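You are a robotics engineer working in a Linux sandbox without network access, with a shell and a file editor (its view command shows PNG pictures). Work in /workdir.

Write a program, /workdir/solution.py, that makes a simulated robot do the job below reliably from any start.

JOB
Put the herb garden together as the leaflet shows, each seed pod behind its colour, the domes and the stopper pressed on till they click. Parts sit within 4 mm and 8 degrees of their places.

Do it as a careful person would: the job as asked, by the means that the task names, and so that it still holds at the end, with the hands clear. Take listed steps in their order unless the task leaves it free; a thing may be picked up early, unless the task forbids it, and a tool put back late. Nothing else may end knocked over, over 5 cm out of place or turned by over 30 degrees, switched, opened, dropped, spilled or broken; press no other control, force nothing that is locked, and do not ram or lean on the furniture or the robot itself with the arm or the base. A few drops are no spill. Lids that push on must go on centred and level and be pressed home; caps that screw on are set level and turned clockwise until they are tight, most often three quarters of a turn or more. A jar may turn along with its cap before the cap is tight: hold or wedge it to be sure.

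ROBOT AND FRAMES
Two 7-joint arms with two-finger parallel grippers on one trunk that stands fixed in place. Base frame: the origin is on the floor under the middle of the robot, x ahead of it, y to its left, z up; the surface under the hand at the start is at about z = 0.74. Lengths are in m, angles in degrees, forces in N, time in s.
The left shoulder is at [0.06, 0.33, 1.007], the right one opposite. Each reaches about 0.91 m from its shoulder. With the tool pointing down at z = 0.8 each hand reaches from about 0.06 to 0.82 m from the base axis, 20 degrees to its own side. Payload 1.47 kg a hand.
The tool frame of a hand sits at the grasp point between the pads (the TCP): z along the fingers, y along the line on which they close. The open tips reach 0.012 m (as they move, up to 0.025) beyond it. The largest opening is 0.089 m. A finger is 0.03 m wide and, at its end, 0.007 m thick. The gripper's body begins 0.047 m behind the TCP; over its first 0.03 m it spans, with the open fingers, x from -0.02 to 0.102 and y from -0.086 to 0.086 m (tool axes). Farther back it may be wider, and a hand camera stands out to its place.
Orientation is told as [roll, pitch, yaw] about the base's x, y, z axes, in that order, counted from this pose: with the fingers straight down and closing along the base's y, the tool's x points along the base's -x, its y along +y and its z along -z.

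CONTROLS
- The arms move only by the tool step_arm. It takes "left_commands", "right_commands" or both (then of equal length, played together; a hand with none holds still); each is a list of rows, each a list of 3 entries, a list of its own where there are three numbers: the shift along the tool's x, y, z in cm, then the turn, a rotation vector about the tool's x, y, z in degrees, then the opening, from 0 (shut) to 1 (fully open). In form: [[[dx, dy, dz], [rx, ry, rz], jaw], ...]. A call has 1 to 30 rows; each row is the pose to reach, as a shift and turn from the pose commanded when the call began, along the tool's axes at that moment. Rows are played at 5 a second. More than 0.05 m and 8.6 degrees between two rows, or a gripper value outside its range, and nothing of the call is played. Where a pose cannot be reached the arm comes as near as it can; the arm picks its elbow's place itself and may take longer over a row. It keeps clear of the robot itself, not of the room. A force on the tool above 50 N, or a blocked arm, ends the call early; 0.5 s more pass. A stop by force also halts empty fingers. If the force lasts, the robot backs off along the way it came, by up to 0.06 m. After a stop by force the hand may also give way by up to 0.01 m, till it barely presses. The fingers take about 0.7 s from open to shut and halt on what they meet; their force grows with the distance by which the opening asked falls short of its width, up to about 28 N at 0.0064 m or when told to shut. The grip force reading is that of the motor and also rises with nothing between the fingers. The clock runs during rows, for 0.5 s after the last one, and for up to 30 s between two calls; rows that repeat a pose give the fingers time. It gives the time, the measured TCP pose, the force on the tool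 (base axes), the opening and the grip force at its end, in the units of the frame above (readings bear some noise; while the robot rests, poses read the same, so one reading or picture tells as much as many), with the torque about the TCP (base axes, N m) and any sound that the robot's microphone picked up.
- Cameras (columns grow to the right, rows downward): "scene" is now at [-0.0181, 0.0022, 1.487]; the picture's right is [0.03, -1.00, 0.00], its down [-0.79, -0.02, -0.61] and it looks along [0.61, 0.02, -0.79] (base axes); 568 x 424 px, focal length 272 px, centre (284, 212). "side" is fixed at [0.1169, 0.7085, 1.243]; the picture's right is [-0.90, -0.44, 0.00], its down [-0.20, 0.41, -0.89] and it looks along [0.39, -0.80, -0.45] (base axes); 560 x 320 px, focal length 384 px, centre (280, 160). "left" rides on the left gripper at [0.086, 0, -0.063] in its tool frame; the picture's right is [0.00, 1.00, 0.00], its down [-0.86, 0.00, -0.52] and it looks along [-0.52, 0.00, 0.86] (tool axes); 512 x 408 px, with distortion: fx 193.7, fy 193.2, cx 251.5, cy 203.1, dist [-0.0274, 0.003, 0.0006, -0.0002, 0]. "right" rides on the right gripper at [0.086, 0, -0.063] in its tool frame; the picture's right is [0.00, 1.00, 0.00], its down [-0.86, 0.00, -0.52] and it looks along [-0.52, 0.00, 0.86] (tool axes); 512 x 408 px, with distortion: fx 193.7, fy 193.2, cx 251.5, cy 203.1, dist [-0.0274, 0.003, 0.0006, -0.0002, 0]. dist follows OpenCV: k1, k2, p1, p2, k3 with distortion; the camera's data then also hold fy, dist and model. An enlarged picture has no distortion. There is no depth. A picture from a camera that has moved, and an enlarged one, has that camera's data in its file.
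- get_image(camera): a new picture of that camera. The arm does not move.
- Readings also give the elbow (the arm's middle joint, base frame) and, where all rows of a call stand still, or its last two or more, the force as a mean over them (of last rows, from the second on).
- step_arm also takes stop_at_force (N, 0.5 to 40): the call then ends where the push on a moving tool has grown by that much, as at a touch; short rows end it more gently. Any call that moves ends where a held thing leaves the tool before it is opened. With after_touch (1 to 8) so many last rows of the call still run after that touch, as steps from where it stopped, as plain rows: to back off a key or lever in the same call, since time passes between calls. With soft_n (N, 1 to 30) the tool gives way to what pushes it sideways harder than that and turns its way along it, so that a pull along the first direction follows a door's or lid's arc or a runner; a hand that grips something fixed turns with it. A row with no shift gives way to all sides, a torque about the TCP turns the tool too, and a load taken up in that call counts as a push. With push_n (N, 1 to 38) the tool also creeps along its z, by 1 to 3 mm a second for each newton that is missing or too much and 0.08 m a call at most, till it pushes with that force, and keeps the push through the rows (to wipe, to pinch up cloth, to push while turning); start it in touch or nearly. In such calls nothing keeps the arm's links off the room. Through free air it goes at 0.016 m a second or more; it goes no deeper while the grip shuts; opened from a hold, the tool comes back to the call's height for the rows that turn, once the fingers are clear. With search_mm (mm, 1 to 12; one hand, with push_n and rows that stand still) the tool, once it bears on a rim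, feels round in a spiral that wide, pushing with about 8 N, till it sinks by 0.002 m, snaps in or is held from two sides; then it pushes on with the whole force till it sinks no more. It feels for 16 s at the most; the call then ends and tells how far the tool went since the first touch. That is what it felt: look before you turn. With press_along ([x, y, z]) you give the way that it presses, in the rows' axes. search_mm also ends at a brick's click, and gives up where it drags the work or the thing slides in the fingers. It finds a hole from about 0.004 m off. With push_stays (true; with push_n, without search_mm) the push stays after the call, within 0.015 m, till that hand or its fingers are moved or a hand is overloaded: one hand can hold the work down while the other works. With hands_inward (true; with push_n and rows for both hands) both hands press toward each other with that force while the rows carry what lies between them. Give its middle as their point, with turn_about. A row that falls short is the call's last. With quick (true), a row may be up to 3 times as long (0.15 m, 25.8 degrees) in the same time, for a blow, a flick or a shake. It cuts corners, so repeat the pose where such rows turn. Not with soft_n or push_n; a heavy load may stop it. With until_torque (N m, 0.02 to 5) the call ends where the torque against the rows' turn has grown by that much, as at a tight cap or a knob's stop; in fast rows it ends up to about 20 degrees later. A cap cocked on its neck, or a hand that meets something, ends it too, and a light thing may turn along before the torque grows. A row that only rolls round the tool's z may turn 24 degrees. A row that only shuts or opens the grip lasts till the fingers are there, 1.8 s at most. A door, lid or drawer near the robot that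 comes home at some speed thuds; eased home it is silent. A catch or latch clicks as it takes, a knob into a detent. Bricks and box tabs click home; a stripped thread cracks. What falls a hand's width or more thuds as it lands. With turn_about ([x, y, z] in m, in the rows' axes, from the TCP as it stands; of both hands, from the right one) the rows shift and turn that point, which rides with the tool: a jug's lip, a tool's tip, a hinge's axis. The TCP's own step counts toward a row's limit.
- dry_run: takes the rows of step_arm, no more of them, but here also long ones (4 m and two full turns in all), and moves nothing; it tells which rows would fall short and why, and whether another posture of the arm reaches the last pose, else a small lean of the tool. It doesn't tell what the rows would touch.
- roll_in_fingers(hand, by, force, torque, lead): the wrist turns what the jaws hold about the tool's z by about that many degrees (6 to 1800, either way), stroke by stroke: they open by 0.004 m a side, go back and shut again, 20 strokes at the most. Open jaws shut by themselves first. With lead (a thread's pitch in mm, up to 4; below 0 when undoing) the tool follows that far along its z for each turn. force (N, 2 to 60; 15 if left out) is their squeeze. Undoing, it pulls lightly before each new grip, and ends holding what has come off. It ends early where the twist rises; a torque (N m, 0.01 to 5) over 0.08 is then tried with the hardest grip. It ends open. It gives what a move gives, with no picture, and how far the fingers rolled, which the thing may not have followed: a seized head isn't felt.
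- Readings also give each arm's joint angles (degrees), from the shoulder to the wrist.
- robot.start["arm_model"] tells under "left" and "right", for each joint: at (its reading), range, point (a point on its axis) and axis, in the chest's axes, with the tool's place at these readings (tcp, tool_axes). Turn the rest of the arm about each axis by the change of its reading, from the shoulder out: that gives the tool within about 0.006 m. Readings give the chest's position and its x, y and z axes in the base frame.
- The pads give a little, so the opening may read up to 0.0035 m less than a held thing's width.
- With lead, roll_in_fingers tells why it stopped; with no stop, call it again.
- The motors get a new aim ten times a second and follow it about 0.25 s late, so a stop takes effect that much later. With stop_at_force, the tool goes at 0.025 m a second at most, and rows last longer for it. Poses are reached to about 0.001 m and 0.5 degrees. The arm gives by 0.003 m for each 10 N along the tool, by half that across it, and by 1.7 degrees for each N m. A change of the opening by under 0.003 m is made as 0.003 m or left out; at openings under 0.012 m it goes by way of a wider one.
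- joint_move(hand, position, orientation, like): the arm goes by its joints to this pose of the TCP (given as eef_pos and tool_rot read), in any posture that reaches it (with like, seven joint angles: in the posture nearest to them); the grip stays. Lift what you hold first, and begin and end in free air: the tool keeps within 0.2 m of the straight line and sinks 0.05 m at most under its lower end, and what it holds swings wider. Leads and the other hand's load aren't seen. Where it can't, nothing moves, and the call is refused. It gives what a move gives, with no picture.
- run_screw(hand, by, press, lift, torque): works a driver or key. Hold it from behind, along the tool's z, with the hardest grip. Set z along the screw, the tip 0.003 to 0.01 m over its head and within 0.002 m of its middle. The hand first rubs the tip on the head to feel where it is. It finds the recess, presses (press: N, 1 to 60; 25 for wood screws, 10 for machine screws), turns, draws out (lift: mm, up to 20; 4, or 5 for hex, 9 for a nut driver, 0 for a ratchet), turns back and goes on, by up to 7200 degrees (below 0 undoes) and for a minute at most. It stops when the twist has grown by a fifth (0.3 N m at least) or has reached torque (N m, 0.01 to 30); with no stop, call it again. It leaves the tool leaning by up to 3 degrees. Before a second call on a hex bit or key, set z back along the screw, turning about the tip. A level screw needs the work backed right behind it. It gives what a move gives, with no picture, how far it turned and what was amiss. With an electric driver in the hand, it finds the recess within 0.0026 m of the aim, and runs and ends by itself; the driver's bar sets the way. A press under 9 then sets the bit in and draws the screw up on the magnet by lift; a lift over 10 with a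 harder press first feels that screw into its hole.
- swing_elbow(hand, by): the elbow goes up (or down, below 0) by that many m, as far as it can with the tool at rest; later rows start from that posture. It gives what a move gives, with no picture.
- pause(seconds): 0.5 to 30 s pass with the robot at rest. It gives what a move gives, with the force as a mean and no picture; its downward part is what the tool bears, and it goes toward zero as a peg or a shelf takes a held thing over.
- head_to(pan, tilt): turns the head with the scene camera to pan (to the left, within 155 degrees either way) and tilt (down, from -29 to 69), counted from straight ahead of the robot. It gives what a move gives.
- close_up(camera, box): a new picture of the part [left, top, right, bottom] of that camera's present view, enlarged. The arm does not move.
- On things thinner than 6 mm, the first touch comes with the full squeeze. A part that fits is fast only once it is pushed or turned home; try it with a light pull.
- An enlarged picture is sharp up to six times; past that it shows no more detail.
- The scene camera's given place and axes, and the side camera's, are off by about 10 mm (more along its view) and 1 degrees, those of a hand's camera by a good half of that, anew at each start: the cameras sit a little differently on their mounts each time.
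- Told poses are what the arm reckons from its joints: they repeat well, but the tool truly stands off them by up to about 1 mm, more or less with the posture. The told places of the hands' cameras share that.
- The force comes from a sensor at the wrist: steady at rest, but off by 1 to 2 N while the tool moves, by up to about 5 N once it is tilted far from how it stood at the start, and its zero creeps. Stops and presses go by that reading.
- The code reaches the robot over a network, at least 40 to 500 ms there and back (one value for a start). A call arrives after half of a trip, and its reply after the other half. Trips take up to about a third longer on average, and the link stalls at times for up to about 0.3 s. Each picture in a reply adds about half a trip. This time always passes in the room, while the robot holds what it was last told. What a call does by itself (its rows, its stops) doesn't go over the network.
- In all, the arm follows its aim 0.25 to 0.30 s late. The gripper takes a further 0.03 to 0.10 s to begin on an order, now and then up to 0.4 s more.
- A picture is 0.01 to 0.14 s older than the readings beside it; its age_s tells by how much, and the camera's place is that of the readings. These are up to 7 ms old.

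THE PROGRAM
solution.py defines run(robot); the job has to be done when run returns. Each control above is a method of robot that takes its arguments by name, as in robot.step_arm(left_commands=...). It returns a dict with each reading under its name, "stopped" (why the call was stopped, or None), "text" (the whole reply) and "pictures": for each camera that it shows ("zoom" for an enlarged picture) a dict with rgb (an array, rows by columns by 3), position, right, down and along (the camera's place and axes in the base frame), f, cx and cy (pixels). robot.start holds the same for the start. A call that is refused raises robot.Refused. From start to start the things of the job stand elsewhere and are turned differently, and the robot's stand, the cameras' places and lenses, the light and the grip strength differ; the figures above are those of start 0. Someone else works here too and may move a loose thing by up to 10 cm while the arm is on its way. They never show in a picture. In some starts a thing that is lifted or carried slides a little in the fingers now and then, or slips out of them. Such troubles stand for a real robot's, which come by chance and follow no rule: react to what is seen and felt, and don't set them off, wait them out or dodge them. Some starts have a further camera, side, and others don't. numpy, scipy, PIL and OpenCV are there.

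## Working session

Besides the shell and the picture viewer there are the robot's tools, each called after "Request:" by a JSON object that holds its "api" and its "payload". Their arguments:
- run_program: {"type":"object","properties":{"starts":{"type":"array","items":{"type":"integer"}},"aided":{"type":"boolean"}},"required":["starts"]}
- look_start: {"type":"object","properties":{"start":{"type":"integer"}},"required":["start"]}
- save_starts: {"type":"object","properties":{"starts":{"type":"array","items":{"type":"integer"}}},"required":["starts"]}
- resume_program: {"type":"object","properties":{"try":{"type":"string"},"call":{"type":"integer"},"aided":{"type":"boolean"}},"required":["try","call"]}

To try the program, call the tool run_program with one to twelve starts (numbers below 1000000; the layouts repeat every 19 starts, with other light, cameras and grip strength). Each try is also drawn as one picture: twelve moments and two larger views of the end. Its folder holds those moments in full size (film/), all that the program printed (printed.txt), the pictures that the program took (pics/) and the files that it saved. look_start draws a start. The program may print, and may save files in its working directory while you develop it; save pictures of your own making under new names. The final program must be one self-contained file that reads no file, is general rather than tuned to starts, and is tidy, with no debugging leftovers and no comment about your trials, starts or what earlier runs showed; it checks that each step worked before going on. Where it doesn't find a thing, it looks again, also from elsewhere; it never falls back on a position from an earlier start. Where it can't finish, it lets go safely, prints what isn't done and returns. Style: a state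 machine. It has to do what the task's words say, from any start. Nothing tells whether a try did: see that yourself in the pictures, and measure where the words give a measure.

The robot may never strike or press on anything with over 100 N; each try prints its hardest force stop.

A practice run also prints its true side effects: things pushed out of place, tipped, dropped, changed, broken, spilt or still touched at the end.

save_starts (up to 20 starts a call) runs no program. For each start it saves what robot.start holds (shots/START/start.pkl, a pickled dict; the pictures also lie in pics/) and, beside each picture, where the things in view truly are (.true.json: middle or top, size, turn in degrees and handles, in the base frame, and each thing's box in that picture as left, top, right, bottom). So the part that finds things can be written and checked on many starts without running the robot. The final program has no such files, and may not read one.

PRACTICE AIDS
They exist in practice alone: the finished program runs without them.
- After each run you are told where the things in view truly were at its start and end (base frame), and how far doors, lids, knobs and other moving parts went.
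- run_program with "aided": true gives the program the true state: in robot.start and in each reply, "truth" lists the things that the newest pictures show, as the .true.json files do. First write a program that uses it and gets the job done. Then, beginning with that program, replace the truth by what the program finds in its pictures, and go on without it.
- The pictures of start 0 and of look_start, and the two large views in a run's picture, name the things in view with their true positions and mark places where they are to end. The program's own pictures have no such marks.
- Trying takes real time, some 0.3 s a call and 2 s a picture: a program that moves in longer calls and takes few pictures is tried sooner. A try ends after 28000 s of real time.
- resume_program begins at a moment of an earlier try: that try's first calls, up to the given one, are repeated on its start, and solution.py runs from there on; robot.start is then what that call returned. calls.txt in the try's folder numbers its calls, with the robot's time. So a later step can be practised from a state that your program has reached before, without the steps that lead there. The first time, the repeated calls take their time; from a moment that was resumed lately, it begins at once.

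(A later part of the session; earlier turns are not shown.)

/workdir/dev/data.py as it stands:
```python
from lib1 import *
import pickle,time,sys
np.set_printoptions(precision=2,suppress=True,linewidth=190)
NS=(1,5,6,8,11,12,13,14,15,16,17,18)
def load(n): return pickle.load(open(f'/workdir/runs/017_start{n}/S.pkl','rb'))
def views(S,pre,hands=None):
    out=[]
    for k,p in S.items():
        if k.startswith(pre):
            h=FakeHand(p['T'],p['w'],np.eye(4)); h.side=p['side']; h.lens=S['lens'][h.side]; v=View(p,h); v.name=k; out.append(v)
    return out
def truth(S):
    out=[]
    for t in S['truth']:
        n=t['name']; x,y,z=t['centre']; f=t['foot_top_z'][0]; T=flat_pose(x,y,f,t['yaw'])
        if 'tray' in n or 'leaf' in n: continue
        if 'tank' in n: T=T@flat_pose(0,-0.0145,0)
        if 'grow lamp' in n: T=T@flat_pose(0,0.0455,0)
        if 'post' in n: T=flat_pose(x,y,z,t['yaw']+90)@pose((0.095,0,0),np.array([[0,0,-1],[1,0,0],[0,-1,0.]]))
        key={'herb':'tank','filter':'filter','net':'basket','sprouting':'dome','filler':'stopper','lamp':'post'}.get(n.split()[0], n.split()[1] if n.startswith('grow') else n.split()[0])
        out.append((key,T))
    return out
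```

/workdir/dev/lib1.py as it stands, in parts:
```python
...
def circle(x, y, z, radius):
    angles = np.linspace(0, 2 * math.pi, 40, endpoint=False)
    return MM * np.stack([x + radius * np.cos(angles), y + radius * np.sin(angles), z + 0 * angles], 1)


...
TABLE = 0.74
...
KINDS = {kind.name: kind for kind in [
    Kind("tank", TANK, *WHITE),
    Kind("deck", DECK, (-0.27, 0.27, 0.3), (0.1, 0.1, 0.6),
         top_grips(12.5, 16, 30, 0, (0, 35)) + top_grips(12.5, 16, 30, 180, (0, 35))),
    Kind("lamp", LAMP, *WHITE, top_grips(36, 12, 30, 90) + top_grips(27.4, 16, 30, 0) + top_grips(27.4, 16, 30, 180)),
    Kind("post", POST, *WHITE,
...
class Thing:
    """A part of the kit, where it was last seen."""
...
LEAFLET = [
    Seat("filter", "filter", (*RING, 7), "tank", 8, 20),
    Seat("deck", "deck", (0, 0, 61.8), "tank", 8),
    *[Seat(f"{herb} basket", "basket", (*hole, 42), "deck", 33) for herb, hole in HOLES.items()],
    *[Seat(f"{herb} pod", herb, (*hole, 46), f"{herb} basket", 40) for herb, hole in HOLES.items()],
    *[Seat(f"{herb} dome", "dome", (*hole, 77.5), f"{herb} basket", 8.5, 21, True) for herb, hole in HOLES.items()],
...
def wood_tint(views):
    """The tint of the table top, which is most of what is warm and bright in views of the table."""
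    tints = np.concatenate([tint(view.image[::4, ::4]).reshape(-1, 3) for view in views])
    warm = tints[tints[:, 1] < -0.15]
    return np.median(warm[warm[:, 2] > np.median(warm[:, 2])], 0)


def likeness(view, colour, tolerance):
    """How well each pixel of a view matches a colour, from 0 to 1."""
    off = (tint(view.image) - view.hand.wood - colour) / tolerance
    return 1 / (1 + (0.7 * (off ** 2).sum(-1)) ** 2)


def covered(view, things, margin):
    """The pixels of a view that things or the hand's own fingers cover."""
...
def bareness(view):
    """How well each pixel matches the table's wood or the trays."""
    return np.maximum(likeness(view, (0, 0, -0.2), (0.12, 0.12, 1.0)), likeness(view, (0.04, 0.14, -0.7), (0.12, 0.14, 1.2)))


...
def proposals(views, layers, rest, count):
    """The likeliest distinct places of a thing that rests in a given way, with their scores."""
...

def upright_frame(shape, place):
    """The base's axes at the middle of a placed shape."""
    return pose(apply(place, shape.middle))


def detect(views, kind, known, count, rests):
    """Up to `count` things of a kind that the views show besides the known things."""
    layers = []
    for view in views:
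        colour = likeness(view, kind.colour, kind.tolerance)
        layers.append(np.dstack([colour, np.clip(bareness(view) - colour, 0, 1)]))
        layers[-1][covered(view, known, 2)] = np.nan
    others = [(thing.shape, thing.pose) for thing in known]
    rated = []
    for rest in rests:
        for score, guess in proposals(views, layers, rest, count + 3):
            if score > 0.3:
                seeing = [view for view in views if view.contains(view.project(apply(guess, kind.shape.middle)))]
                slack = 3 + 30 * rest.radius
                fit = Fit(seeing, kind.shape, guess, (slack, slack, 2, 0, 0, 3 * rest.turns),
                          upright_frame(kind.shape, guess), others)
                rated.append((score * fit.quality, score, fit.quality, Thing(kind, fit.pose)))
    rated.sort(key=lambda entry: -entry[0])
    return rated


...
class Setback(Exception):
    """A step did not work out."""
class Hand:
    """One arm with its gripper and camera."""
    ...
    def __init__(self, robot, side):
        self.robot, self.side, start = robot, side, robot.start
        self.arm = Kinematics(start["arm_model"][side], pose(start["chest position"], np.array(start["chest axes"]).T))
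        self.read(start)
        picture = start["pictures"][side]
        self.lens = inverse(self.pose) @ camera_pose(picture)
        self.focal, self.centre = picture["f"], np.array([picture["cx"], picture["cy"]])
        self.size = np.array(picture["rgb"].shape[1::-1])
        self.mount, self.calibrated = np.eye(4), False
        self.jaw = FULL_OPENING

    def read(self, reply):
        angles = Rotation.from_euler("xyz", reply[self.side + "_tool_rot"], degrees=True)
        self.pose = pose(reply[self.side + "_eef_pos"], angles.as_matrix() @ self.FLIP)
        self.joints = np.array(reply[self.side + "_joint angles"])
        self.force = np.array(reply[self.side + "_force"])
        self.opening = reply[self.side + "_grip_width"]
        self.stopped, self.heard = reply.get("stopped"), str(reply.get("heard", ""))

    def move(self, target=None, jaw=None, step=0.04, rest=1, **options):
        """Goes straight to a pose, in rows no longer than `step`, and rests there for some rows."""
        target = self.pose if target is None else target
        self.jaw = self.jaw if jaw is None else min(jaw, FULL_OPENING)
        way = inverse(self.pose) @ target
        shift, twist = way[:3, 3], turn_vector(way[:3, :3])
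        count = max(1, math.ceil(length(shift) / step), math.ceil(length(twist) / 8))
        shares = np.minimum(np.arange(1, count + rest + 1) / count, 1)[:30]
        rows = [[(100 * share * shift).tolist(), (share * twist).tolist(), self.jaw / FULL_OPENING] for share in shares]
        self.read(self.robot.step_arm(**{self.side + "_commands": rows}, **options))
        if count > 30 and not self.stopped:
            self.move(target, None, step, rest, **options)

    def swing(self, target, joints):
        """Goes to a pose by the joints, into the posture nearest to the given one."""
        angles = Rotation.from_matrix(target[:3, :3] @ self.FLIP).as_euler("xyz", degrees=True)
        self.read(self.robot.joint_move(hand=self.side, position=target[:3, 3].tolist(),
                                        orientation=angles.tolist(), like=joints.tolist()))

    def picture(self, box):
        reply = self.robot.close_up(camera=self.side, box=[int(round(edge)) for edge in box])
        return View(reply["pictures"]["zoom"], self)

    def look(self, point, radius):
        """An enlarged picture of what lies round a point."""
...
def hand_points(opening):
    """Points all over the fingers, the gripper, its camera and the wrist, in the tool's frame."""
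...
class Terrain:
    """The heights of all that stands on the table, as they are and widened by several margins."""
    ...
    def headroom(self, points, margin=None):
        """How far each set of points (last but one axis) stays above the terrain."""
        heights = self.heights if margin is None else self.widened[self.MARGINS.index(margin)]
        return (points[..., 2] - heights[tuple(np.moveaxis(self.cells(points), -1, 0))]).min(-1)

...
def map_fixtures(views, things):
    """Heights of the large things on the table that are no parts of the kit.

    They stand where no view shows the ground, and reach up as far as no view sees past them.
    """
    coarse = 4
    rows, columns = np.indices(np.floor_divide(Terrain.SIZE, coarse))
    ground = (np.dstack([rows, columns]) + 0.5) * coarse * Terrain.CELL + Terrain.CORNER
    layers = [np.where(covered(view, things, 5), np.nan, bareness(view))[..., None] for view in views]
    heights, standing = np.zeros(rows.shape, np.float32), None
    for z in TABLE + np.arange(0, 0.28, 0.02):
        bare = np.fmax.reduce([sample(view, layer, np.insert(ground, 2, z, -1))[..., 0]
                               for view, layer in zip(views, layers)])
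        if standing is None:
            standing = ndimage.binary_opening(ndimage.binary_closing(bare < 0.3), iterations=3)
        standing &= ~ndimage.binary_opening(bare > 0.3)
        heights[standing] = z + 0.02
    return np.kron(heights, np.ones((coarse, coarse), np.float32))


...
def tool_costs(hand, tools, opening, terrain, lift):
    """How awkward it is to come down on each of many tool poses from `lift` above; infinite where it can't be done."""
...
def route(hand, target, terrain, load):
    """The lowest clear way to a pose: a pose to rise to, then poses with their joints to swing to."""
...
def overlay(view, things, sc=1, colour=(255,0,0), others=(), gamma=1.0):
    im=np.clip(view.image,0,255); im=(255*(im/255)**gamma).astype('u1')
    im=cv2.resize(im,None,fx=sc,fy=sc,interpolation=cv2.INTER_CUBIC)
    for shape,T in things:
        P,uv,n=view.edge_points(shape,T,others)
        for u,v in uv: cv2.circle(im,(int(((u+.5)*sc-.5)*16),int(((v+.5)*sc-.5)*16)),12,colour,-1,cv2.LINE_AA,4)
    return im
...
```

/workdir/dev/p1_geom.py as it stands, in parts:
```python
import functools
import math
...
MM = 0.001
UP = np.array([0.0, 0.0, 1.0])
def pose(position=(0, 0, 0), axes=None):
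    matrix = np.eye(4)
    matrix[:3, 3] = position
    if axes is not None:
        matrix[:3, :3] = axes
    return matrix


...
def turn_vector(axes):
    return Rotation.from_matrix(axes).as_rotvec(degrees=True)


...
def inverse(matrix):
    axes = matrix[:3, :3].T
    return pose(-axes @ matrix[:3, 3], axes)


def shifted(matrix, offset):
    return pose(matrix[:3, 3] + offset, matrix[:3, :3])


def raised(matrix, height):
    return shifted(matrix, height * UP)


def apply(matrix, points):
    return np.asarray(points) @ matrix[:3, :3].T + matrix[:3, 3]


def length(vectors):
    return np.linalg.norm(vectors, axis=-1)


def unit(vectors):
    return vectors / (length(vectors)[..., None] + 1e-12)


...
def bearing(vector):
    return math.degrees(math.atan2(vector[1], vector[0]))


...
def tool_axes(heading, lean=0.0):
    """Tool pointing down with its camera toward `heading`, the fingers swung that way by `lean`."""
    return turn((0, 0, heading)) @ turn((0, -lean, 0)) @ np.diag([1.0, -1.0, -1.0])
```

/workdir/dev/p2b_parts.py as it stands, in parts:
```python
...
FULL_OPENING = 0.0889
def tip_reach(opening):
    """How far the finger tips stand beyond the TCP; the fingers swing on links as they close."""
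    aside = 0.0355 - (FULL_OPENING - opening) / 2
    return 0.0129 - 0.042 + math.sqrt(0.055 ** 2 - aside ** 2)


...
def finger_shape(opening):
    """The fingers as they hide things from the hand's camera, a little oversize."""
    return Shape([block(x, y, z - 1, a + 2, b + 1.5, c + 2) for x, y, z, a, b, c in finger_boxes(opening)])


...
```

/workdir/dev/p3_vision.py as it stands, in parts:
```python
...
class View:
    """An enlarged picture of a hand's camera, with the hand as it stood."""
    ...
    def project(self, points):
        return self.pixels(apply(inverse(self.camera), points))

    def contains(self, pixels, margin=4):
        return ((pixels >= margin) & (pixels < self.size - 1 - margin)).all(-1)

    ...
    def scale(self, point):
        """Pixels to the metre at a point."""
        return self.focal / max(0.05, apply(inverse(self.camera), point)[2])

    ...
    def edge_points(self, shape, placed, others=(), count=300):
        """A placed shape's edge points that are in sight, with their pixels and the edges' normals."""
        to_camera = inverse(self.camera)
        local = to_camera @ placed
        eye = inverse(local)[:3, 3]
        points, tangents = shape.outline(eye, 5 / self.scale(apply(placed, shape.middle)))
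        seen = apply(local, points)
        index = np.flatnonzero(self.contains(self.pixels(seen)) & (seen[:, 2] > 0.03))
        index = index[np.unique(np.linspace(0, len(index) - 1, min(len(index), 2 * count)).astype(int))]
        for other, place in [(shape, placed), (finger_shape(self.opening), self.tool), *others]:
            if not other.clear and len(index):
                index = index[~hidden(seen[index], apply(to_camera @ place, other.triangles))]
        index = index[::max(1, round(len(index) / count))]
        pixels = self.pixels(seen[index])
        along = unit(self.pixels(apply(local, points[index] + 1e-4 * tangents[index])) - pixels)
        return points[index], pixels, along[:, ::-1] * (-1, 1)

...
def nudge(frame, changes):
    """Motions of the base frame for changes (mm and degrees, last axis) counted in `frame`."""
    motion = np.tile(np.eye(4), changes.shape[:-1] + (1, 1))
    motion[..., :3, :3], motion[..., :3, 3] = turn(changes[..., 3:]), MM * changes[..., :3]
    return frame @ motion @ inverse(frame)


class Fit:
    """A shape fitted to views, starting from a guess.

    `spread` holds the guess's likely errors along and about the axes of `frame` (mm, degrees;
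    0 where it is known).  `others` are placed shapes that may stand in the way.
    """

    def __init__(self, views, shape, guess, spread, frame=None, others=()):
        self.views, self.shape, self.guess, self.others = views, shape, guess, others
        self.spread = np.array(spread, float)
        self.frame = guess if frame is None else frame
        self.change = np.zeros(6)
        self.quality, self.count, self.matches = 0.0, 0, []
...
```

View /tmp/a.png

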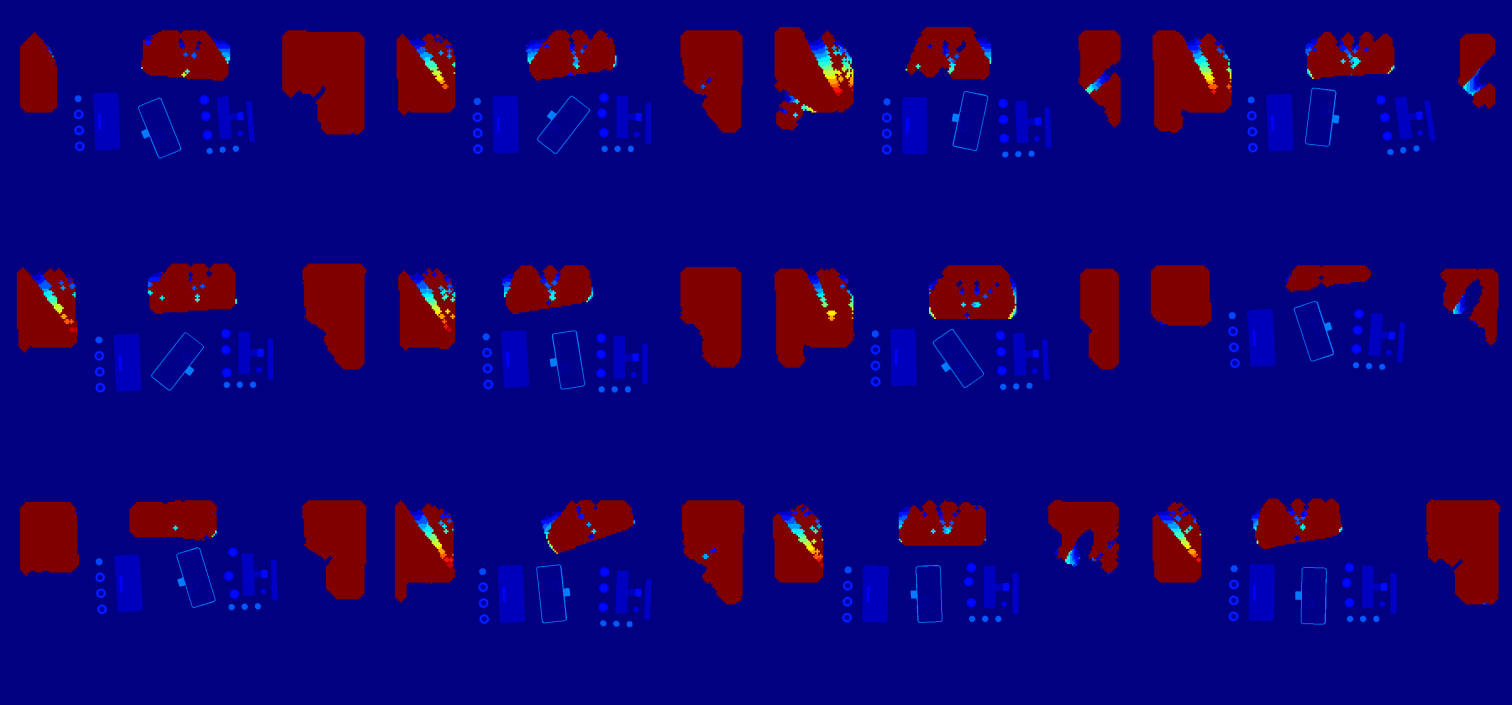

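```bash
cd /workdir/dev; python - <<'E'
s=open('p5_plan.py').read()
s=s.replace("standing = ndimage.binary_opening(ndimage.binary_closing(bare < 0.3), iterations=3)","standing = ndimage.binary_opening(ndimage.binary_closing(bare < 0.3), np.ones((5, 5)))")
open('p5_plan.py','w').write(s)

s=open('p3b_find.py').read()
a=s.index('def detect('); 
s=s[:a]+'''def colour_layers(views, kind, known):
    """For each view: where it shows the kind's colour, and where bare ground, leaving out known things."""
    layers = []
    for view in views:
        colour = likeness(view, kind.colour, kind.tolerance)
        layers.append(np.dstack([colour, np.clip(bareness(view) - colour, 0, 1)]))
        layers[-1][covered(view, known, 2)] = np.nan
    return layers


def showing(views, point, margin=20):
    return [view for view in views if view.contains(view.project(point), margin)]


def detect(views, kind, known, count):
    """Up to `count` things of a kind that the views show besides the known things."""
    layers = colour_layers(views, kind, known)
    rated = []
    for rank, rest in enumerate(kind.rests):
        for score, guess in proposals(views, layers, rest, count + 3):
            middle = apply(guess, kind.shape.middle)
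            if score > 0.35:
                slack = 3 + 30 * rest.radius
                fit = Fit(showing(views, middle, 0), kind.shape, guess, (slack, slack, 1.5, 0, 0, 3 * rest.turns),
                          pose(middle), known)
                rated.append((score * fit.quality * (0.9 if rank else 1), Thing(kind, fit.pose)))
    found = []
    for rating, thing in sorted(rated, key=lambda entry: -entry[0]):
        if rating > 0.14 and all(length(thing.middle - other.middle) > 0.03 for other in found):
            thing.rating = rating
            found.append(thing)
    return found[:count]


def solve_mount(fits):
    """How a camera truly sits on its mount, from fits of one level thing seen from several sides.

    Returns the mount's correction and the typical gap (mm) that is left between shape and pictures.
    """
    place = fits[0].guess

    def gaps(values):
        mount, placed = nudge(np.eye(4), values[:6]), nudge(place, values[6:]) @ place
        rows = [values / (15, 15, 15, 2, 2, 2, 30, 30, 0.7, 0.1, 0.1, 5)]
        for view, points, normals, _, found, clearness in (match for fit in fits for match in fit.matches):
            pixels = view.pixels(apply(inverse(view.told @ mount) @ placed, points))
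            rows.append(((pixels - found) * normals).sum(1) * clearness / view.scale(place[:3, 3]) / MM)
        return np.concatenate(rows)

    best = optimize.least_squares(gaps, np.zeros(12), loss="soft_l1")
    return nudge(np.eye(4), best.x[:6]), float(np.sqrt(np.mean(best.fun ** 2)))


'''
s=s.replace('''def upright_frame(shape, place):
    """The base's axes at the middle of a placed shape."""
    return pose(apply(place, shape.middle))


''','')
open('p3b_find.py','w').write(s)

s=open('p3_vision.py').read()
s=s.replace("for other, place in [(shape, placed), (finger_shape(self.opening), self.tool), *others]:","screens = [(shape, placed), (finger_shape(self.opening), self.tool)]\n        for other, place in screens + [(thing.shape, thing.pose) for thing in others]:")
s=s.replace("`others` are placed shapes that may stand in the way.","`others` are things that may stand in the way.")
open('p3_vision.py','w').write(s)

s=open('p4_hand.py').read()
s=s.replace("""        self.read(start)
        picture""","""        self.jaw, self.held_width, self.clicked = FULL_OPENING, 0.0, False
        self.read(start)
        picture""")
s=s.replace("""        self.mount, self.calibrated = np.eye(4), False
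        self.jaw = FULL_OPENING
""","""        self.mount, self.wood = np.eye(4), None
""")
s=s.replace("""        self.stopped, self.heard = reply.get("stopped"), str(reply.get("heard", ""))
""","""        self.stopped = reply.get("stopped")
        self.clicked |= any(word in str(reply.get("heard")) for word in ("snap", "click"))
        if self.opening < self.held_width - 5 * MM:
            self.held_width = 0.0
            raise Setback("the part slipped out of the fingers")
""")
s=s.replace("""        if count > 30 and not self.stopped:
            self.move(target, None, step, rest, **options)
""","""        if self.stopped and not options:
            raise Setback(f"the {self.side} hand was stopped: {self.stopped}")
        if count > 30 and not self.stopped:
            self.move(target, None, step, rest, **options)

    def lower(self, target, force=3.0):
        \"\"\"Goes gently toward a pose until it meets something; returns how far above the pose it ends.\"\"\"
        self.move(target, step=4 * MM, stop_at_force=force)
        return self.pose[2, 3] - target[2, 3]

    def press(self, force, idle, **options):
        \"\"\"Presses straight down on what it touches, then eases off; `idle` is the force read in free air.\"\"\"
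        down = (self.pose[:3, :3].T @ -UP).tolist()
        self.move(rest=9, push_n=float(np.clip(force + idle[2], 1, 38)), press_along=down, **options)
        self.move(rest=7, push_n=float(max(1, 1 + idle[2])), press_along=down)
""")
s=s.replace("""                                        orientation=angles.tolist(), like=joints.tolist()))
""","""                                        orientation=angles.tolist(), like=joints.tolist()))
        if self.stopped:
            raise Setback(f"the {self.side} hand was stopped: {self.stopped}")
""")
open('p4_hand.py','w').write(s)
E
cat > p6_machine.py <<'E'
# ----------------------------------------------------------------------------------------------
# What is known of the table
# ----------------------------------------------------------------------------------------------


class Scene:
    """The garden as far as it is built, the loose parts, and the heights of everything else."""

    def __init__(self):
        self.built, self.loose = {}, []
        self.fixtures = np.zeros(Terrain.SIZE, np.float32)

    def things(self, without=None):
        return [thing for thing in [*self.built.values(), *self.loose] if thing is not without]

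    def terrain(self, without=None):
        return Terrain(self.fixtures, self.things(without))

    def place_of(self, seat):
        return self.built["tank"].pose @ seat.pose

    def move_garden(self, motion):
        for thing in self.built.values():
            thing.pose = motion @ thing.pose

    def take_stock(self, views):
        """Finds the tank and all the loose parts anew."""
        self.loose = []
        if not self.built:
            for tank in detect(views, KINDS["tank"], [], 1):
                self.built["tank"] = tank
        for kind in KINDS.values():
            count = sum(seat.kind is kind and seat.name not in self.built for seat in LEAFLET)
            if count:
                self.loose += detect(views, kind, self.things(), count)
        self.fixtures = map_fixtures(views, self.things())


# ----------------------------------------------------------------------------------------------
# The job
# ----------------------------------------------------------------------------------------------


class State(enum.Enum):
    CALIBRATE, SURVEY, CHOOSE, APPROACH, GRASP, CARRY, ALIGN, INSERT, RELEASE, PRESS, CHECK, RECOVER, FINISH, DONE = range(14)


class Gardener:
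    """The state machine.  Each state is the method of its name, and returns the state to follow."""

    HOVER = 0.07
    PEEK = 0.035

    def __init__(self, robot):
        self.hands = [Hand(robot, "left"), Hand(robot, "right")]
        self.scene = Scene()
        self.hand = self.hands[0]
        self.seat = self.thing = self.grip = self.held = self.aim = None
        self.views, self.setbacks = [], 0

    def run(self):
        state = State.CALIBRATE
        while state is not State.DONE:
            try:
                state = getattr(self, state.name.lower())()
            except (Setback, self.hand.robot.Refused) as problem:
                print(f"{self.seat.name if self.seat else 'start'}: {problem}")
                self.setbacks += 1
                state = State.DONE if state is State.FINISH else State.RECOVER if self.setbacks < 6 else State.FINISH

    # Getting about

    def travel(self, target, jaw=None):
        """Takes the working hand, with what it holds, over everything to a pose."""
        hand = self.hand
        load = apply(self.held, self.thing.shape.corners[::3]) if hand.held_width else np.zeros((0, 3))
        start, stops = route(hand, target, self.scene.terrain(self.thing if hand.held_width else None), load)
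        if length(start[:3, 3] - hand.pose[:3, 3]) > 3 * MM:
            hand.move(start, rest=0)
        for stop in stops:
            hand.swing(*stop)
        hand.move(target, jaw, rest=2)

    def park(self):
        place = pose((0.35, math.copysign(0.45, self.hand.arm.shoulder[1]), TABLE + 0.36), tool_axes(0))
        if length(place[:3, 3] - self.hand.pose[:3, 3]) > 0.02:
            self.travel(place)

    def use(self, hand):
        if hand is not self.hand:
            self.park()
            self.hand = hand

    def overview(self, hand):
        """Pictures of a hand's half of the table from high above."""
        self.use(hand)
        views = []
        for aside in (0.4, 0.12):
            self.travel(pose((0.41, math.copysign(aside, hand.arm.shoulder[1]), TABLE + 0.36), tool_axes(0, 32)))
            views.append(hand.picture([96, 0, 416, 256]))
        return views

    # States

    def calibrate(self):
        """Finds how each camera sits on its hand, by looking at one large part from several sides."""
        self.scene.fixtures[:] = TABLE + 0.15
        for hand in self.hands[::-1]:
            self.use(hand)
        self.views = []
        for hand in self.hands:
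            views = self.overview(hand)
            hand.wood = wood_tint(views)
            self.scene.fixtures = map_fixtures(views, [])
            marks = [thing for name in ("deck", "lamp") for thing in detect(views, KINDS[name], [], 1)
                     if thing.rating > 0.25 and abs(thing.middle[1] - hand.arm.shoulder[1]) < 0.3]
            if not marks:
                raise Setback(f"the {hand.side} camera shows neither the deck nor the lamp")
            mark = max(marks, key=lambda thing: thing.rating)
            seen = showing(views, mark.middle, 40)
            for heading, lean in ((-100, 0), (0, 25), (10, 0), (80, 0), (155, -15)):
                axes = tool_axes(bearing(mark.middle - hand.arm.shoulder) + heading, lean)
                self.travel(pose(mark.middle - 0.19 * axes[:, 2], axes))
                seen.append(hand.look(mark.middle, mark.shape.radius))
            fits = [Fit([view], mark.shape, mark.pose, (8, 8, 6, 0.7, 0.7, 1.5), pose(mark.middle)) for view in seen]
            hand.mount, gap = solve_mount(fits)
            if gap > 0.8 or min(fit.quality for fit in fits) < 0.3:
                raise Setback(f"the {hand.side} camera's pictures do not agree")
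            self.views += views
        self.scene.take_stock(self.views)
        return State.CHOOSE

    def survey(self):
        hands = sorted(self.hands, key=lambda hand: hand is not self.hand)
        self.scene.take_stock([view for hand in hands for view in self.overview(hand)])
        return State.CHOOSE

    def seat_costs(self, hand, grip, tool, terrain):
        """Tool poses that put the part in its place, with their costs and joints; `tool` is in the part's frame."""
        place = self.scene.place_of(self.seat)
        tools = place @ self.seat.kind.likes @ tool
        if not self.seat.kind.round:
            tools = tools[(place @ self.seat.kind.likes)[:, 2, 2] > 0.9]
        costs, joints = tool_costs(hand, tools, grip.opening, terrain, self.seat.depth + self.PEEK)
        mouth, share = place[:3, 3] + (self.seat.depth + 2 * MM) * UP, np.linspace(0.12, 0.8, 60)[:, None]
        sights = mouth + share * ((tools @ hand.lens)[:, None, :3, 3] + self.seat.depth * UP - mouth)
        return tools, costs + 0.6 * (terrain.headroom(sights) < 0), joints

    def choose(self):
        """Takes the leaflet's next step, and picks the part, the hand and the grip for it."""
        self.seat = next((seat for seat in LEAFLET if seat.name not in self.scene.built), None)
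        if self.seat is None:
            return State.FINISH
        things = [thing for thing in self.scene.loose if thing.kind is self.seat.kind]
        if not things or "tank" not in self.scene.built:
            raise Setback("the part is not in sight")
        self.thing = things[0]
        terrain, plans = self.scene.terrain(self.thing), []
        for hand in self.hands:
            for grip in self.thing.kind.grips:
                tools = self.thing.pose @ self.thing.kind.likes @ grip.tool
                costs, joints = tool_costs(hand, tools, grip.opening, terrain, self.HOVER)
                if np.isfinite(costs).any():
                    _, later, later_joints = self.seat_costs(hand, grip, grip.tool, terrain)
                    turning = np.abs(joints[:, None, 6] - later_joints[:, 6]) + 0.5 * np.abs(joints[:, None, 6] - hand.joints[6])
                    costs = (costs[:, None] + later + turning / 1200).min(1) + grip.cost + 0.1 * (hand is not self.hand)
                    plans.append((costs.min(), hand, grip, self.thing.kind.likes[costs.argmin()]))
        cost, hand, self.grip, like = min(plans, key=lambda plan: plan[0], default=(np.inf, None, None, None))
        if not np.isfinite(cost):
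            raise Setback("no hand can take the part to its place")
        self.thing.pose = self.thing.pose @ like
        self.use(hand)
        return State.APPROACH

    def approach(self):
        """Goes over the part and makes sure of where it is."""
        hand, thing = self.hand, self.thing
        self.travel(raised(thing.pose @ self.grip.tool, self.HOVER), self.grip.opening)
        view = hand.look(thing.middle, max(0.06, thing.shape.radius))
        turns = not thing.kind.round or abs(thing.pose[2, 2]) < 0.9
        fit = Fit([view], thing.shape, thing.pose, (3, 3, 1, 0, 0, 1.5 * turns), pose(thing.middle), self.scene.things(thing))
        if fit.quality < 0.3:
            raise Setback("the part is not where it was")
        thing.pose = fit.pose
        return State.GRASP

    def grasp(self):
        hand, target = self.hand, self.thing.pose @ self.grip.tool
        hand.move(raised(target, min(self.HOVER, self.thing.kind.rests[0].height + 0.01)), rest=0)
        if hand.lower(target, 4) > 2.5 * MM:
            raise Setback("the fingers met something on their way down")
        hand.move(jaw=0, rest=2)
        if abs(hand.opening - self.grip.width) > 3 * MM:
            raise Setback("the fingers did not close on the part")
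        self.held, hand.held_width = inverse(hand.pose) @ self.thing.pose, hand.opening
        hand.move(raised(hand.pose, 0.03), step=0.015, rest=0)
        return State.CARRY

    def carry(self):
        """Brings the part to where the camera sees both it and its place."""
        hand = self.hand
        tools, costs, joints = self.seat_costs(hand, self.grip, inverse(self.held), self.scene.terrain(self.thing))
        costs = costs + np.abs(joints[:, 6] - hand.joints[6]) / 1200
        if not np.isfinite(costs).any():
            raise Setback("the place is out of reach with this grip")
        self.aim = tools[costs.argmin()]
        peek = raised(self.aim, self.seat.depth + self.PEEK)
        if self.seat.name == "deck":
            peek = shifted(peek, -0.05 * self.scene.built["tank"].pose[:3, 1] - (0.03, 0, 0))
        self.travel(peek)
        return State.ALIGN

    def align(self):
        """Measures the part and its place in the same pictures, and brings it just over the place."""
        hand, seat, thing = self.hand, self.seat, self.thing
        host, views = self.scene.built[seat.host], []
        goal = inverse(host.pose) @ self.aim @ self.held
        for round_ in range(4):
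            mouth = (host.pose @ goal)[:3, 3] + seat.depth * UP
            radius = np.clip(thing.shape.radius, 0.07, 0.13) if round_ == 0 or seat.name == "deck" else 0.04
            views.append(hand.look((mouth + (hand.pose @ self.held)[:3, 3]) / 2, radius))
            pads = hand.pose @ pose((0, 0, tip_reach(hand.opening) - 0.006))
            spread = (2, 0.5, 2, 0.4, 3, 0.4) if round_ == 0 else (1, 0.4, 1, 0.3, 0.7, 0.3)
            part = Fit(views[-1:], thing.shape, hand.pose @ self.held, spread, pads)
            thing.pose = part.pose
            leans = 0.7 * (seat.host == "post")
            site = Fit(views, host.shape, host.pose, (3, 3, 0.7, leans, leans, 0.8 * (not host.kind.round)), pose(mouth),
                       [other for other in self.scene.things(host) if other is not thing] + [thing])
            if part.quality < 0.25 or site.quality < 0.25:
                raise Setback("the part or its place is not where it should be")
            self.held = inverse(hand.pose) @ part.pose
            self.aim = site.pose @ goal @ inverse(self.held)
            over = raised(self.aim, seat.depth + 5 * MM)
            if round_ and length(apply(over @ self.held, (0, 0, 0))[:2] - part.pose[:2, 3]) < 0.8 * MM:
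                break
            if round_ == 0:
                hand.move(raised(self.aim, seat.depth + self.PEEK / 2), step=0.03, rest=0)
            hand.move(over, step=0.02, rest=3)
        if seat.host in ("tank", "deck"):
            self.scene.move_garden(site.pose @ inverse(host.pose))
        return State.INSERT

    def insert(self):
        """Lowers the part into its place, feeling for the way in, and pushes it home."""
        hand, seat = self.hand, self.seat
        hand.clicked = False
        ahead = unit(self.aim[:3, 0] * (1, 1, 0))
        aside = np.cross(UP, ahead)
        for x, y in [(0, 0), (0.6, 0), (-0.6, 0), (1.2, 0), (-1.2, 0), (0, 0.6), (0, -0.6), (1.8, 0), (-1.8, 0)]:
            target = shifted(self.aim, MM * (x * ahead + y * aside))
            hand.move(raised(target, seat.depth + 3 * MM), rest=2)
            idle = hand.force
            short = hand.lower(raised(target, -3 * MM)) - 3 * MM
            if short > 2.5 * MM:
                hand.press(seat.force if not seat.clicks and seat.force else 5, idle, **({} if seat.force and not seat.clicks else {"soft_n": 1.5}))
                short = hand.pose[2, 3] - target[2, 3]
            if short < 3 * MM:
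                break
        else:
            raise Setback("the part does not go in")
        if seat.clicks and not hand.clicked:
            hand.press(seat.force, idle)
        return State.RELEASE

    def release(self):
        hand = self.hand
        self.thing.pose = self.aim @ self.held
        hand.held_width = 0.0
        hand.move(jaw=self.grip.opening)
        hand.move(raised(hand.pose, self.HOVER), step=0.025, rest=2)
        return State.PRESS if self.seat.clicks and not hand.clicked else State.CHECK

    def press(self):
        """Presses the part on with the shut finger tips until it clicks."""
        hand, axes = self.hand, self.aim[:3, :3]
        top = self.thing.pose[:3, 3] + self.thing.kind.rests[0].height * UP
        corner = -0.015 * np.sign(axes[2, 0]) * (abs(axes[2, 0]) > 0.08)
        target = pose(top - axes @ (corner, 0, tip_reach(0)), axes)
        hand.move(raised(target, 0.03), jaw=0)
        hand.move(raised(target, 0.008), rest=2)
        idle = hand.force
        hand.lower(raised(target, -4 * MM))
        for force in (28, 38):
            if not hand.clicked:
                hand.press(force, idle)
        hand.move(raised(self.aim, self.HOVER), jaw=self.grip.opening, rest=3)
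        if not hand.clicked:
            raise Setback("the part does not click")
        return State.CHECK

    def check(self):
        """Makes sure that the part sits in its place."""
        thing = self.thing
        view = self.hand.look(thing.middle, max(0.05, thing.shape.radius))
        fit = Fit([view], thing.shape, thing.pose, (1.5, 1.5, 1, 1.5, 1.5, 1.0 * (not thing.kind.round)),
                  pose(thing.pose[:3, 3]), self.scene.things(thing))
        if fit.quality < 0.25 or length(fit.change[:3]) > 4 or length(fit.change[3:]) > 6:
            raise Setback("the part does not sit in its place")
        self.scene.loose.remove(thing)
        self.scene.built[self.seat.name] = thing
        thing.pose = self.scene.place_of(self.seat)
        return State.CHOOSE

    def recover(self):
        hand = self.hand
        if hand.held_width:
            return State.CARRY
        hand.move(jaw=FULL_OPENING if hand.pose[2, 3] > TABLE + 0.15 else self.grip.opening)
        hand.move(raised(hand.pose, 0.05))
        return State.SURVEY if self.scene.built else State.CALIBRATE

    def finish(self):
        self.park()
        left = [seat.name for seat in LEAFLET if seat.name not in self.scene.built]
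        print("Not done: " + ", ".join(left) if left else "The herb garden is put together.")
        return State.DONE


def run(robot):
    Gardener(robot).run()
E
sed -i 's/^import functools/import enum\nimport functools/' p1_geom.py
sed -i 's/P,uv,n=view.edge_points(shape,T,others)/P,uv,n=view.edge_points(shape,T,others)/' dbg.py
cat > trace.py <<'E'


# ======== development trace (not part of the program) ========
import os, time, pickle
np.set_printoptions(precision=2, suppress=True, linewidth=200)
_T = dict(truth={}, n=0, state='', t=0, all=None, fits=[])
def _truth(lst):
    out = []
    for t in lst:
        n = t['name']; x, y, z = t['centre']
        if 'tray' in n or 'leaf' in n: continue
        out.append((n, np.array(t['centre']), t['yaw'], t['tilt'], t['foot_top_z']))
    return out
class _Rb:
    def __init__(s, r): s._r = r; s.start = r.start; s.Refused = r.Refused
    def __getattr__(s, k):
        f = getattr(s._r, k)
        def g(**kw):
            r = f(**kw); _T['n'] += 1; _T['t'] = r.get('time_s', _T['t']); _T['last'] = r
            if r.get('heard') or (r.get('stopped') and 'stop_at_force' not in kw): print('    call', _T['n'], k, 'heard', r.get('heard'), 'stopped', r.get('stopped'))
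            if k == 'close_up': _T['truth'] = r.get('truth') or []
            return r
        return g
def _wrap_state(name):
    f = getattr(Gardener, name)
    def g(self):
        _T['state'] = name; _T['g'] = self
        if name in ('choose', 'recover', 'survey', 'finish', 'press'): print(f'[{_T["n"]} {_T["t"]:.0f}s cpu{time.process_time():.0f}] {name}')
        r = f(self)
        if name == 'choose' and r.name == 'APPROACH':
            T = self.thing.pose @ self.grip.tool
            print('  ==', self.seat.name, self.hand.side, 'at', self.thing.middle * 1000, 'heading %.0f lean %.0f' % (bearing(np.cross(T[:3, 1], UP)), math.degrees(math.asin(T[2, 0]))))
        if name == 'grasp': print('    call', _T['n'], 'width %.1f' % (self.hand.opening * 1000))
        if name == 'carry': T = self.aim; print('    call', _T['n'], 'place heading %.0f lean %.0f' % (bearing(np.cross(T[:3, 1], UP)), math.degrees(math.asin(T[2, 0]))), self.hand.joints.round())
        return r
    setattr(Gardener, name, g)
for _s in State:
    if _s.name != 'DONE': _wrap_state(_s.name.lower())
_fit = Fit.__init__
def _fit2(self, views, shape, guess, spread, frame=None, others=(), **kw):
    _fit(self, views, shape, guess, spread, frame, others, **kw)
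    import sys
    if sys._getframe(1).f_code.co_name == 'detect' or not views: return
    name = [k for k, v in globals().items() if v is shape and k.isupper()][0]
    print(f'    {_T["n"]} {_T["state"]:8s} {name:7s} q{self.quality:.2f} n{self.count} d{self.change}')
    v = views[-1]; fn = f'f{_T["n"]:03d}_{_T["state"]}.jpg'
    im = cv2.imread(fn) if os.path.exists(fn) else np.clip(v.image, 0, 255).astype('u1')[..., ::-1].copy()
    for u, w in v.edge_points(shape, self.pose, others, 150)[1]: cv2.circle(im, (int(u * 16), int(w * 16)), 12, (0, 0, 255), -1, cv2.LINE_AA, 4)
    cv2.imwrite(fn, im, [cv2.IMWRITE_JPEG_QUALITY, 92])
    _T['fits'].append(dict(n=_T['n'], state=_T['state'], name=name, views=[u.n for u in views], guess=guess, spread=spread, frame=frame, pose=self.pose, q=self.quality,
                           others=[(o.kind.name, o.pose) for o in others]))
Fit.__init__ = _fit2
_view = View.__init__
_T['views'] = {}
def _view2(self, picture, hand):
    _view(self, picture, hand); self.n = _T['n']
    _T['views'][self.n] = dict({k: v for k, v in picture.items() if k != 'rgb'}, T=hand.pose, w=hand.opening, side=hand.side, state=_T['state'], truth=_T['truth'])
View.__init__ = _view2
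_lower = Hand.lower
def _lower2(self, target, *a, **kw):
    r = _lower(self, target, *a, **kw); print(f'    {_T["n"]} {_T["state"]:8s} lower -> {r * 1000:.1f} F{self.force}'); return r
Hand.lower = _lower2
_press = Hand.press
def _press2(self, force, idle, **kw):
    p = self.pose[:3, 3]; r = _press(self, force, idle, **kw); print(f'    {_T["n"]} {_T["state"]:8s} press {force} idle{idle} moved{(self.pose[:3, 3] - p) * 1000} F{self.force}'); return r
Hand.press = _press2
_stock = Scene.take_stock
def _stock2(self, *a, **kw):
    r = _stock(self, *a, **kw); print('    stock', *[f'{t.kind.name}{(t.middle * 1000).round().astype(int)}t{math.degrees(math.acos(min(1, t.pose[2, 2]))):.0f}r{getattr(t, "rating", 0):.2f}' for t in self.things() if t in self.loose or t.kind.name == 'tank']); return r
Scene.take_stock = _stock2
_sm = solve_mount
def solve_mount(fits):
    M, gap = _sm(fits); print('    mount', M[:3, 3] * 1000, turn_vector(M[:3, :3]), 'gap %.2f' % gap); return M, gap
_run = run
def run(robot):
    try: _run(_Rb(robot))
    finally:
        g = _T.get('g')
        pickle.dump(dict(fits=_T['fits'], views=_T['views'], hands={h.side: (h.mount, h.wood, h.lens) for h in g.hands}), open('trace.pkl', 'wb'))
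E
cat > mk.sh <<'E'
#!/bin/bash
cd /workdir/dev
cat p1_geom.py kin.py p2_shape.py p2b_parts.py p2c_kinds.py p3_vision.py p3b_find.py p4_hand.py p5_plan.py p6_machine.py > core.py
cat core.py dbg.py > lib1.py
cat core.py trace.py > ../solution.py
E
mv trace.py tracer.py; sed -i 's/trace.py/tracer.py/' mk.sh; ./mk.sh; cd ..; python -c "
import time;t=time.time();import solution;print(time.time()-t)"; wc -l dev/core.py
```

```text
0.4045841693878174
1265 dev/core.py
```

Request:
{"api": "run_program", "payload": {"starts": [0], "aided": true}}

```text
start 0: the program ran to its end; ended at 16 s after 12 calls; force stops 0; side effects: none; picture: runs/018_start0/film.png
truly, at the start (base frame, m): herb garden tank middle [0.582, -0.07, 0.775], turned -90.0 degrees; filter cartridge middle [0.623, 0.33, 0.77], turned -87.0 degrees; grow deck middle [0.519, 0.191, 0.76], turned 3.0 degrees; net basket middle [0.396, 0.317, 0.766], turned -87.0 degrees; basil seed pod middle [0.388, -0.4, 0.772], turned -91.0 degrees; net basket middle [0.472, 0.321, 0.766], turned -87.0 degrees; chive seed pod middle [0.389, -0.275, 0.772], turned -91.0 degrees; net basket middle [0.548, 0.326, 0.766], turned -87.0 degrees; thyme seed pod middle [0.388, -0.337, 0.772], turned -91.0 degrees; lamp post middle [0.509, -0.484, 0.752], turned -91.0 degrees; grow lamp middle [0.54, -0.393, 0.761], turned 179.0 degrees; sprouting dome middle [0.633, -0.275, 0.761], turned -91.0 degrees; sprouting dome middle [0.556, -0.274, 0.761], turned -91.0 degrees; sprouting dome middle [0.466, -0.273, 0.761], turned -91.0 degrees; filler stopper middle [0.457, -0.429, 0.755], turned -91.0 degrees; brown parts tray middle [0.51, -0.372, 0.747], turned -91.0 degrees
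truly, at the end (base frame, m): herb garden tank middle [0.582, -0.07, 0.775], turned -90.0 degrees; filter cartridge middle [0.623, 0.33, 0.77], turned -87.0 degrees; grow deck middle [0.519, 0.191, 0.76], turned 3.0 degrees; net basket middle [0.396, 0.317, 0.766], turned -87.0 degrees; basil seed pod middle [0.388, -0.4, 0.772], turned -91.0 degrees; net basket middle [0.472, 0.321, 0.766], turned -87.0 degrees; chive seed pod middle [0.389, -0.275, 0.772], turned -91.0 degrees; net basket middle [0.548, 0.326, 0.766], turned -87.0 degrees; thyme seed pod middle [0.388, -0.337, 0.772], turned -91.0 degrees; lamp post middle [0.509, -0.484, 0.752], turned -91.0 degrees; grow lamp middle [0.54, -0.393, 0.761], turned 179.0 degrees; sprouting dome middle [0.633, -0.275, 0.761], turned -91.0 degrees; sprouting dome middle [0.556, -0.274, 0.761], turned -91.0 degrees; sprouting dome middle [0.466, -0.273, 0.761], turned -91.0 degrees; filler stopper middle [0.457, -0.429, 0.755], turned -91.0 degrees; brown parts tray middle [0.516, 0.246, 0.747], turned -87.0 degrees
start: there is no clear way for the right hand
[2 4s cpu1] recover
start: there is no clear way for the right hand
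[4 7s cpu1] recover
start: there is no clear way for the right hand
[6 9s cpu1] recover
start: there is no clear way for the right hand
[8 12s cpu1] recover
start: there is no clear way for the right hand
[10 14s cpu1] recover
start: there is no clear way for the right hand
[12 16s cpu1] finish
start: there is no clear way for the right hand
```

```bash
cd /workdir/dev; cat > t.py <<'E'
from data import *
class R: start=pickle.load(open('/workdir/shots/0/start.pkl','rb'))
h=Hand(R,'right'); print(h.joints, h.arm.inverse([h.pose],h.joints), h.arm.low,h.arm.high)
T=pose((0.35,-0.45,1.1),tool_axes(0)); print(h.arm.inverse([T]))
print(hand_points(0.089).shape, apply(h.pose,hand_points(0.089))[:,2].min())
E
python t.py
```

```text
[  75.6  -28.3  -64.1  121.2  -26.    73.7 -157.6] (array([[   0.45,  -10.24,   -0.02,  122.45,    0.33,   67.89, -179.61]]), array([-0.37])) [-175. -116. -175.   -3. -175.  -95. -175.] [175. 118. 175. 181. 175. 178. 175.]
(array([[-22.48, -31.37,  -0.  , 123.94,   0.  ,  87.42, -22.5 ]]), array([1.]))
(1452, 3) 0.9871377406740243
```

```bash
cd /workdir/dev; cat > t.py <<'E'
from data import *
for n in (0,1,2,7,14):
    d=pickle.load(open(f'/workdir/shots/{n}/start.pkl','rb'))
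    for s in ('left','right'): print(n,s,d['arm_model'][s]['range'],d[s+'_joint angles'],d[s+'_eef_pos'])
E
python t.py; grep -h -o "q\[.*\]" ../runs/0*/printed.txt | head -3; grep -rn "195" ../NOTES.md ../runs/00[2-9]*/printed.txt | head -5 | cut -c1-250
```

```text
0 left [[-175.0, 175.0], [-116.0, 118.0], [-175.0, 175.0], [-3.0, 181.0], [-175.0, 175.0], [-95.0, 178.0], [-175.0, 175.0]] [39.9, -11.8, -1.0, 113.5, -0.2, 78.4, -140.9] [0.3857, 0.068, 1.0635]
0 right [[-175.0, 175.0], [-116.0, 118.0], [-175.0, 175.0], [-3.0, 181.0], [-175.0, 175.0], [-95.0, 178.0], [-175.0, 175.0]] [75.6, -28.3, -64.1, 121.2, -26.0, 73.7, -157.6] [0.4814, -0.3258, 1.0003]
1 left [[-175.0, 175.0], [-116.0, 118.0], [-175.0, 175.0], [-3.0, 181.0], [-175.0, 175.0], [-95.0, 178.0], [-175.0, 175.0]] [84.8, -39.7, -45.8, 115.9, -27.4, 93.7, -135.5] [0.4032, 0.2275, 1.1003]
1 right [[-175.0, 175.0], [-116.0, 118.0], [-175.0, 175.0], [-3.0, 181.0], [-175.0, 175.0], [-95.0, 178.0], [-175.0, 175.0]] [41.7, -7.8, -12.3, 111.5, -1.7, 76.1, -150.0] [0.447, -0.1201, 1.05]
2 left [[-175.0, 175.0], [-116.0, 118.0], [-175.0, 175.0], [-3.0, 181.0], [-175.0, 175.0], [-95.0, 178.0], [-175.0, 175.0]] [60.9, -25.1, -22.3, 116.8, -9.3, 86.7, -139.0] [0.3651, 0.1415, 1.1024]
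2 right [[-175.0, 175.0], [-116.0, 118.0], [-175.0, 175.0], [-3.0, 181.0], [-175.0, 175.0], [-95.0, 178.0], [-175.0, 175.0]] [81.8, -27.0, -50.7, 125.7, -21.5, 73.4, -139.2] [0.4256, -0.1826, 1.0075]
7 left [[-175.0, 175.0], [-116.0, 118.0], [-175.0, 175.0], [-3.0, 181.0], [-175.0, 175.0], [-95.0, 178.0], [-175.0, 175.0]] [61.4, -25.7, -23.1, 120.5, -9.8, 83.4, -138.5] [0.3654, 0.1413, 1.0818]
7 right [[-175.0, 175.0], [-116.0, 118.0], [-175.0, 175.0], [-3.0, 181.0], [-175.0, 175.0], [-95.0, 178.0], [-175.0, 175.0]] [73.2, -43.2, -41.8, 126.6, -27.3, 88.6, -139.1] [0.385, -0.2578, 1.0613]
14 left [[-175.0, 175.0], [-116.0, 118.0], [-175.0, 175.0], [-3.0, 181.0], [-175.0, 175.0], [-95.0, 178.0], [-175.0, 175.0]] [38.7, -19.2, -15.4, 122.8, -5.2, 75.8, -154.7] [0.4198, 0.1945, 1.0439]
14 right [[-175.0, 175.0], [-116.0, 118.0], [-175.0, 175.0], [-3.0, 181.0], [-175.0, 175.0], [-95.0, 178.0], [-175.0, 175.0]] [78.8, -36.3, -42.8, 115.3, -23.8, 92.5, -139.0] [0.4023, -0.2289, 1.1064]
../runs/005_start0/printed.txt:4:left_eef_pos: [0.4195, 0.4203, 1.0496]
../runs/007_start0/printed.txt:17:left_elbow: [0.2591, 0.1959, 1.1839]
```

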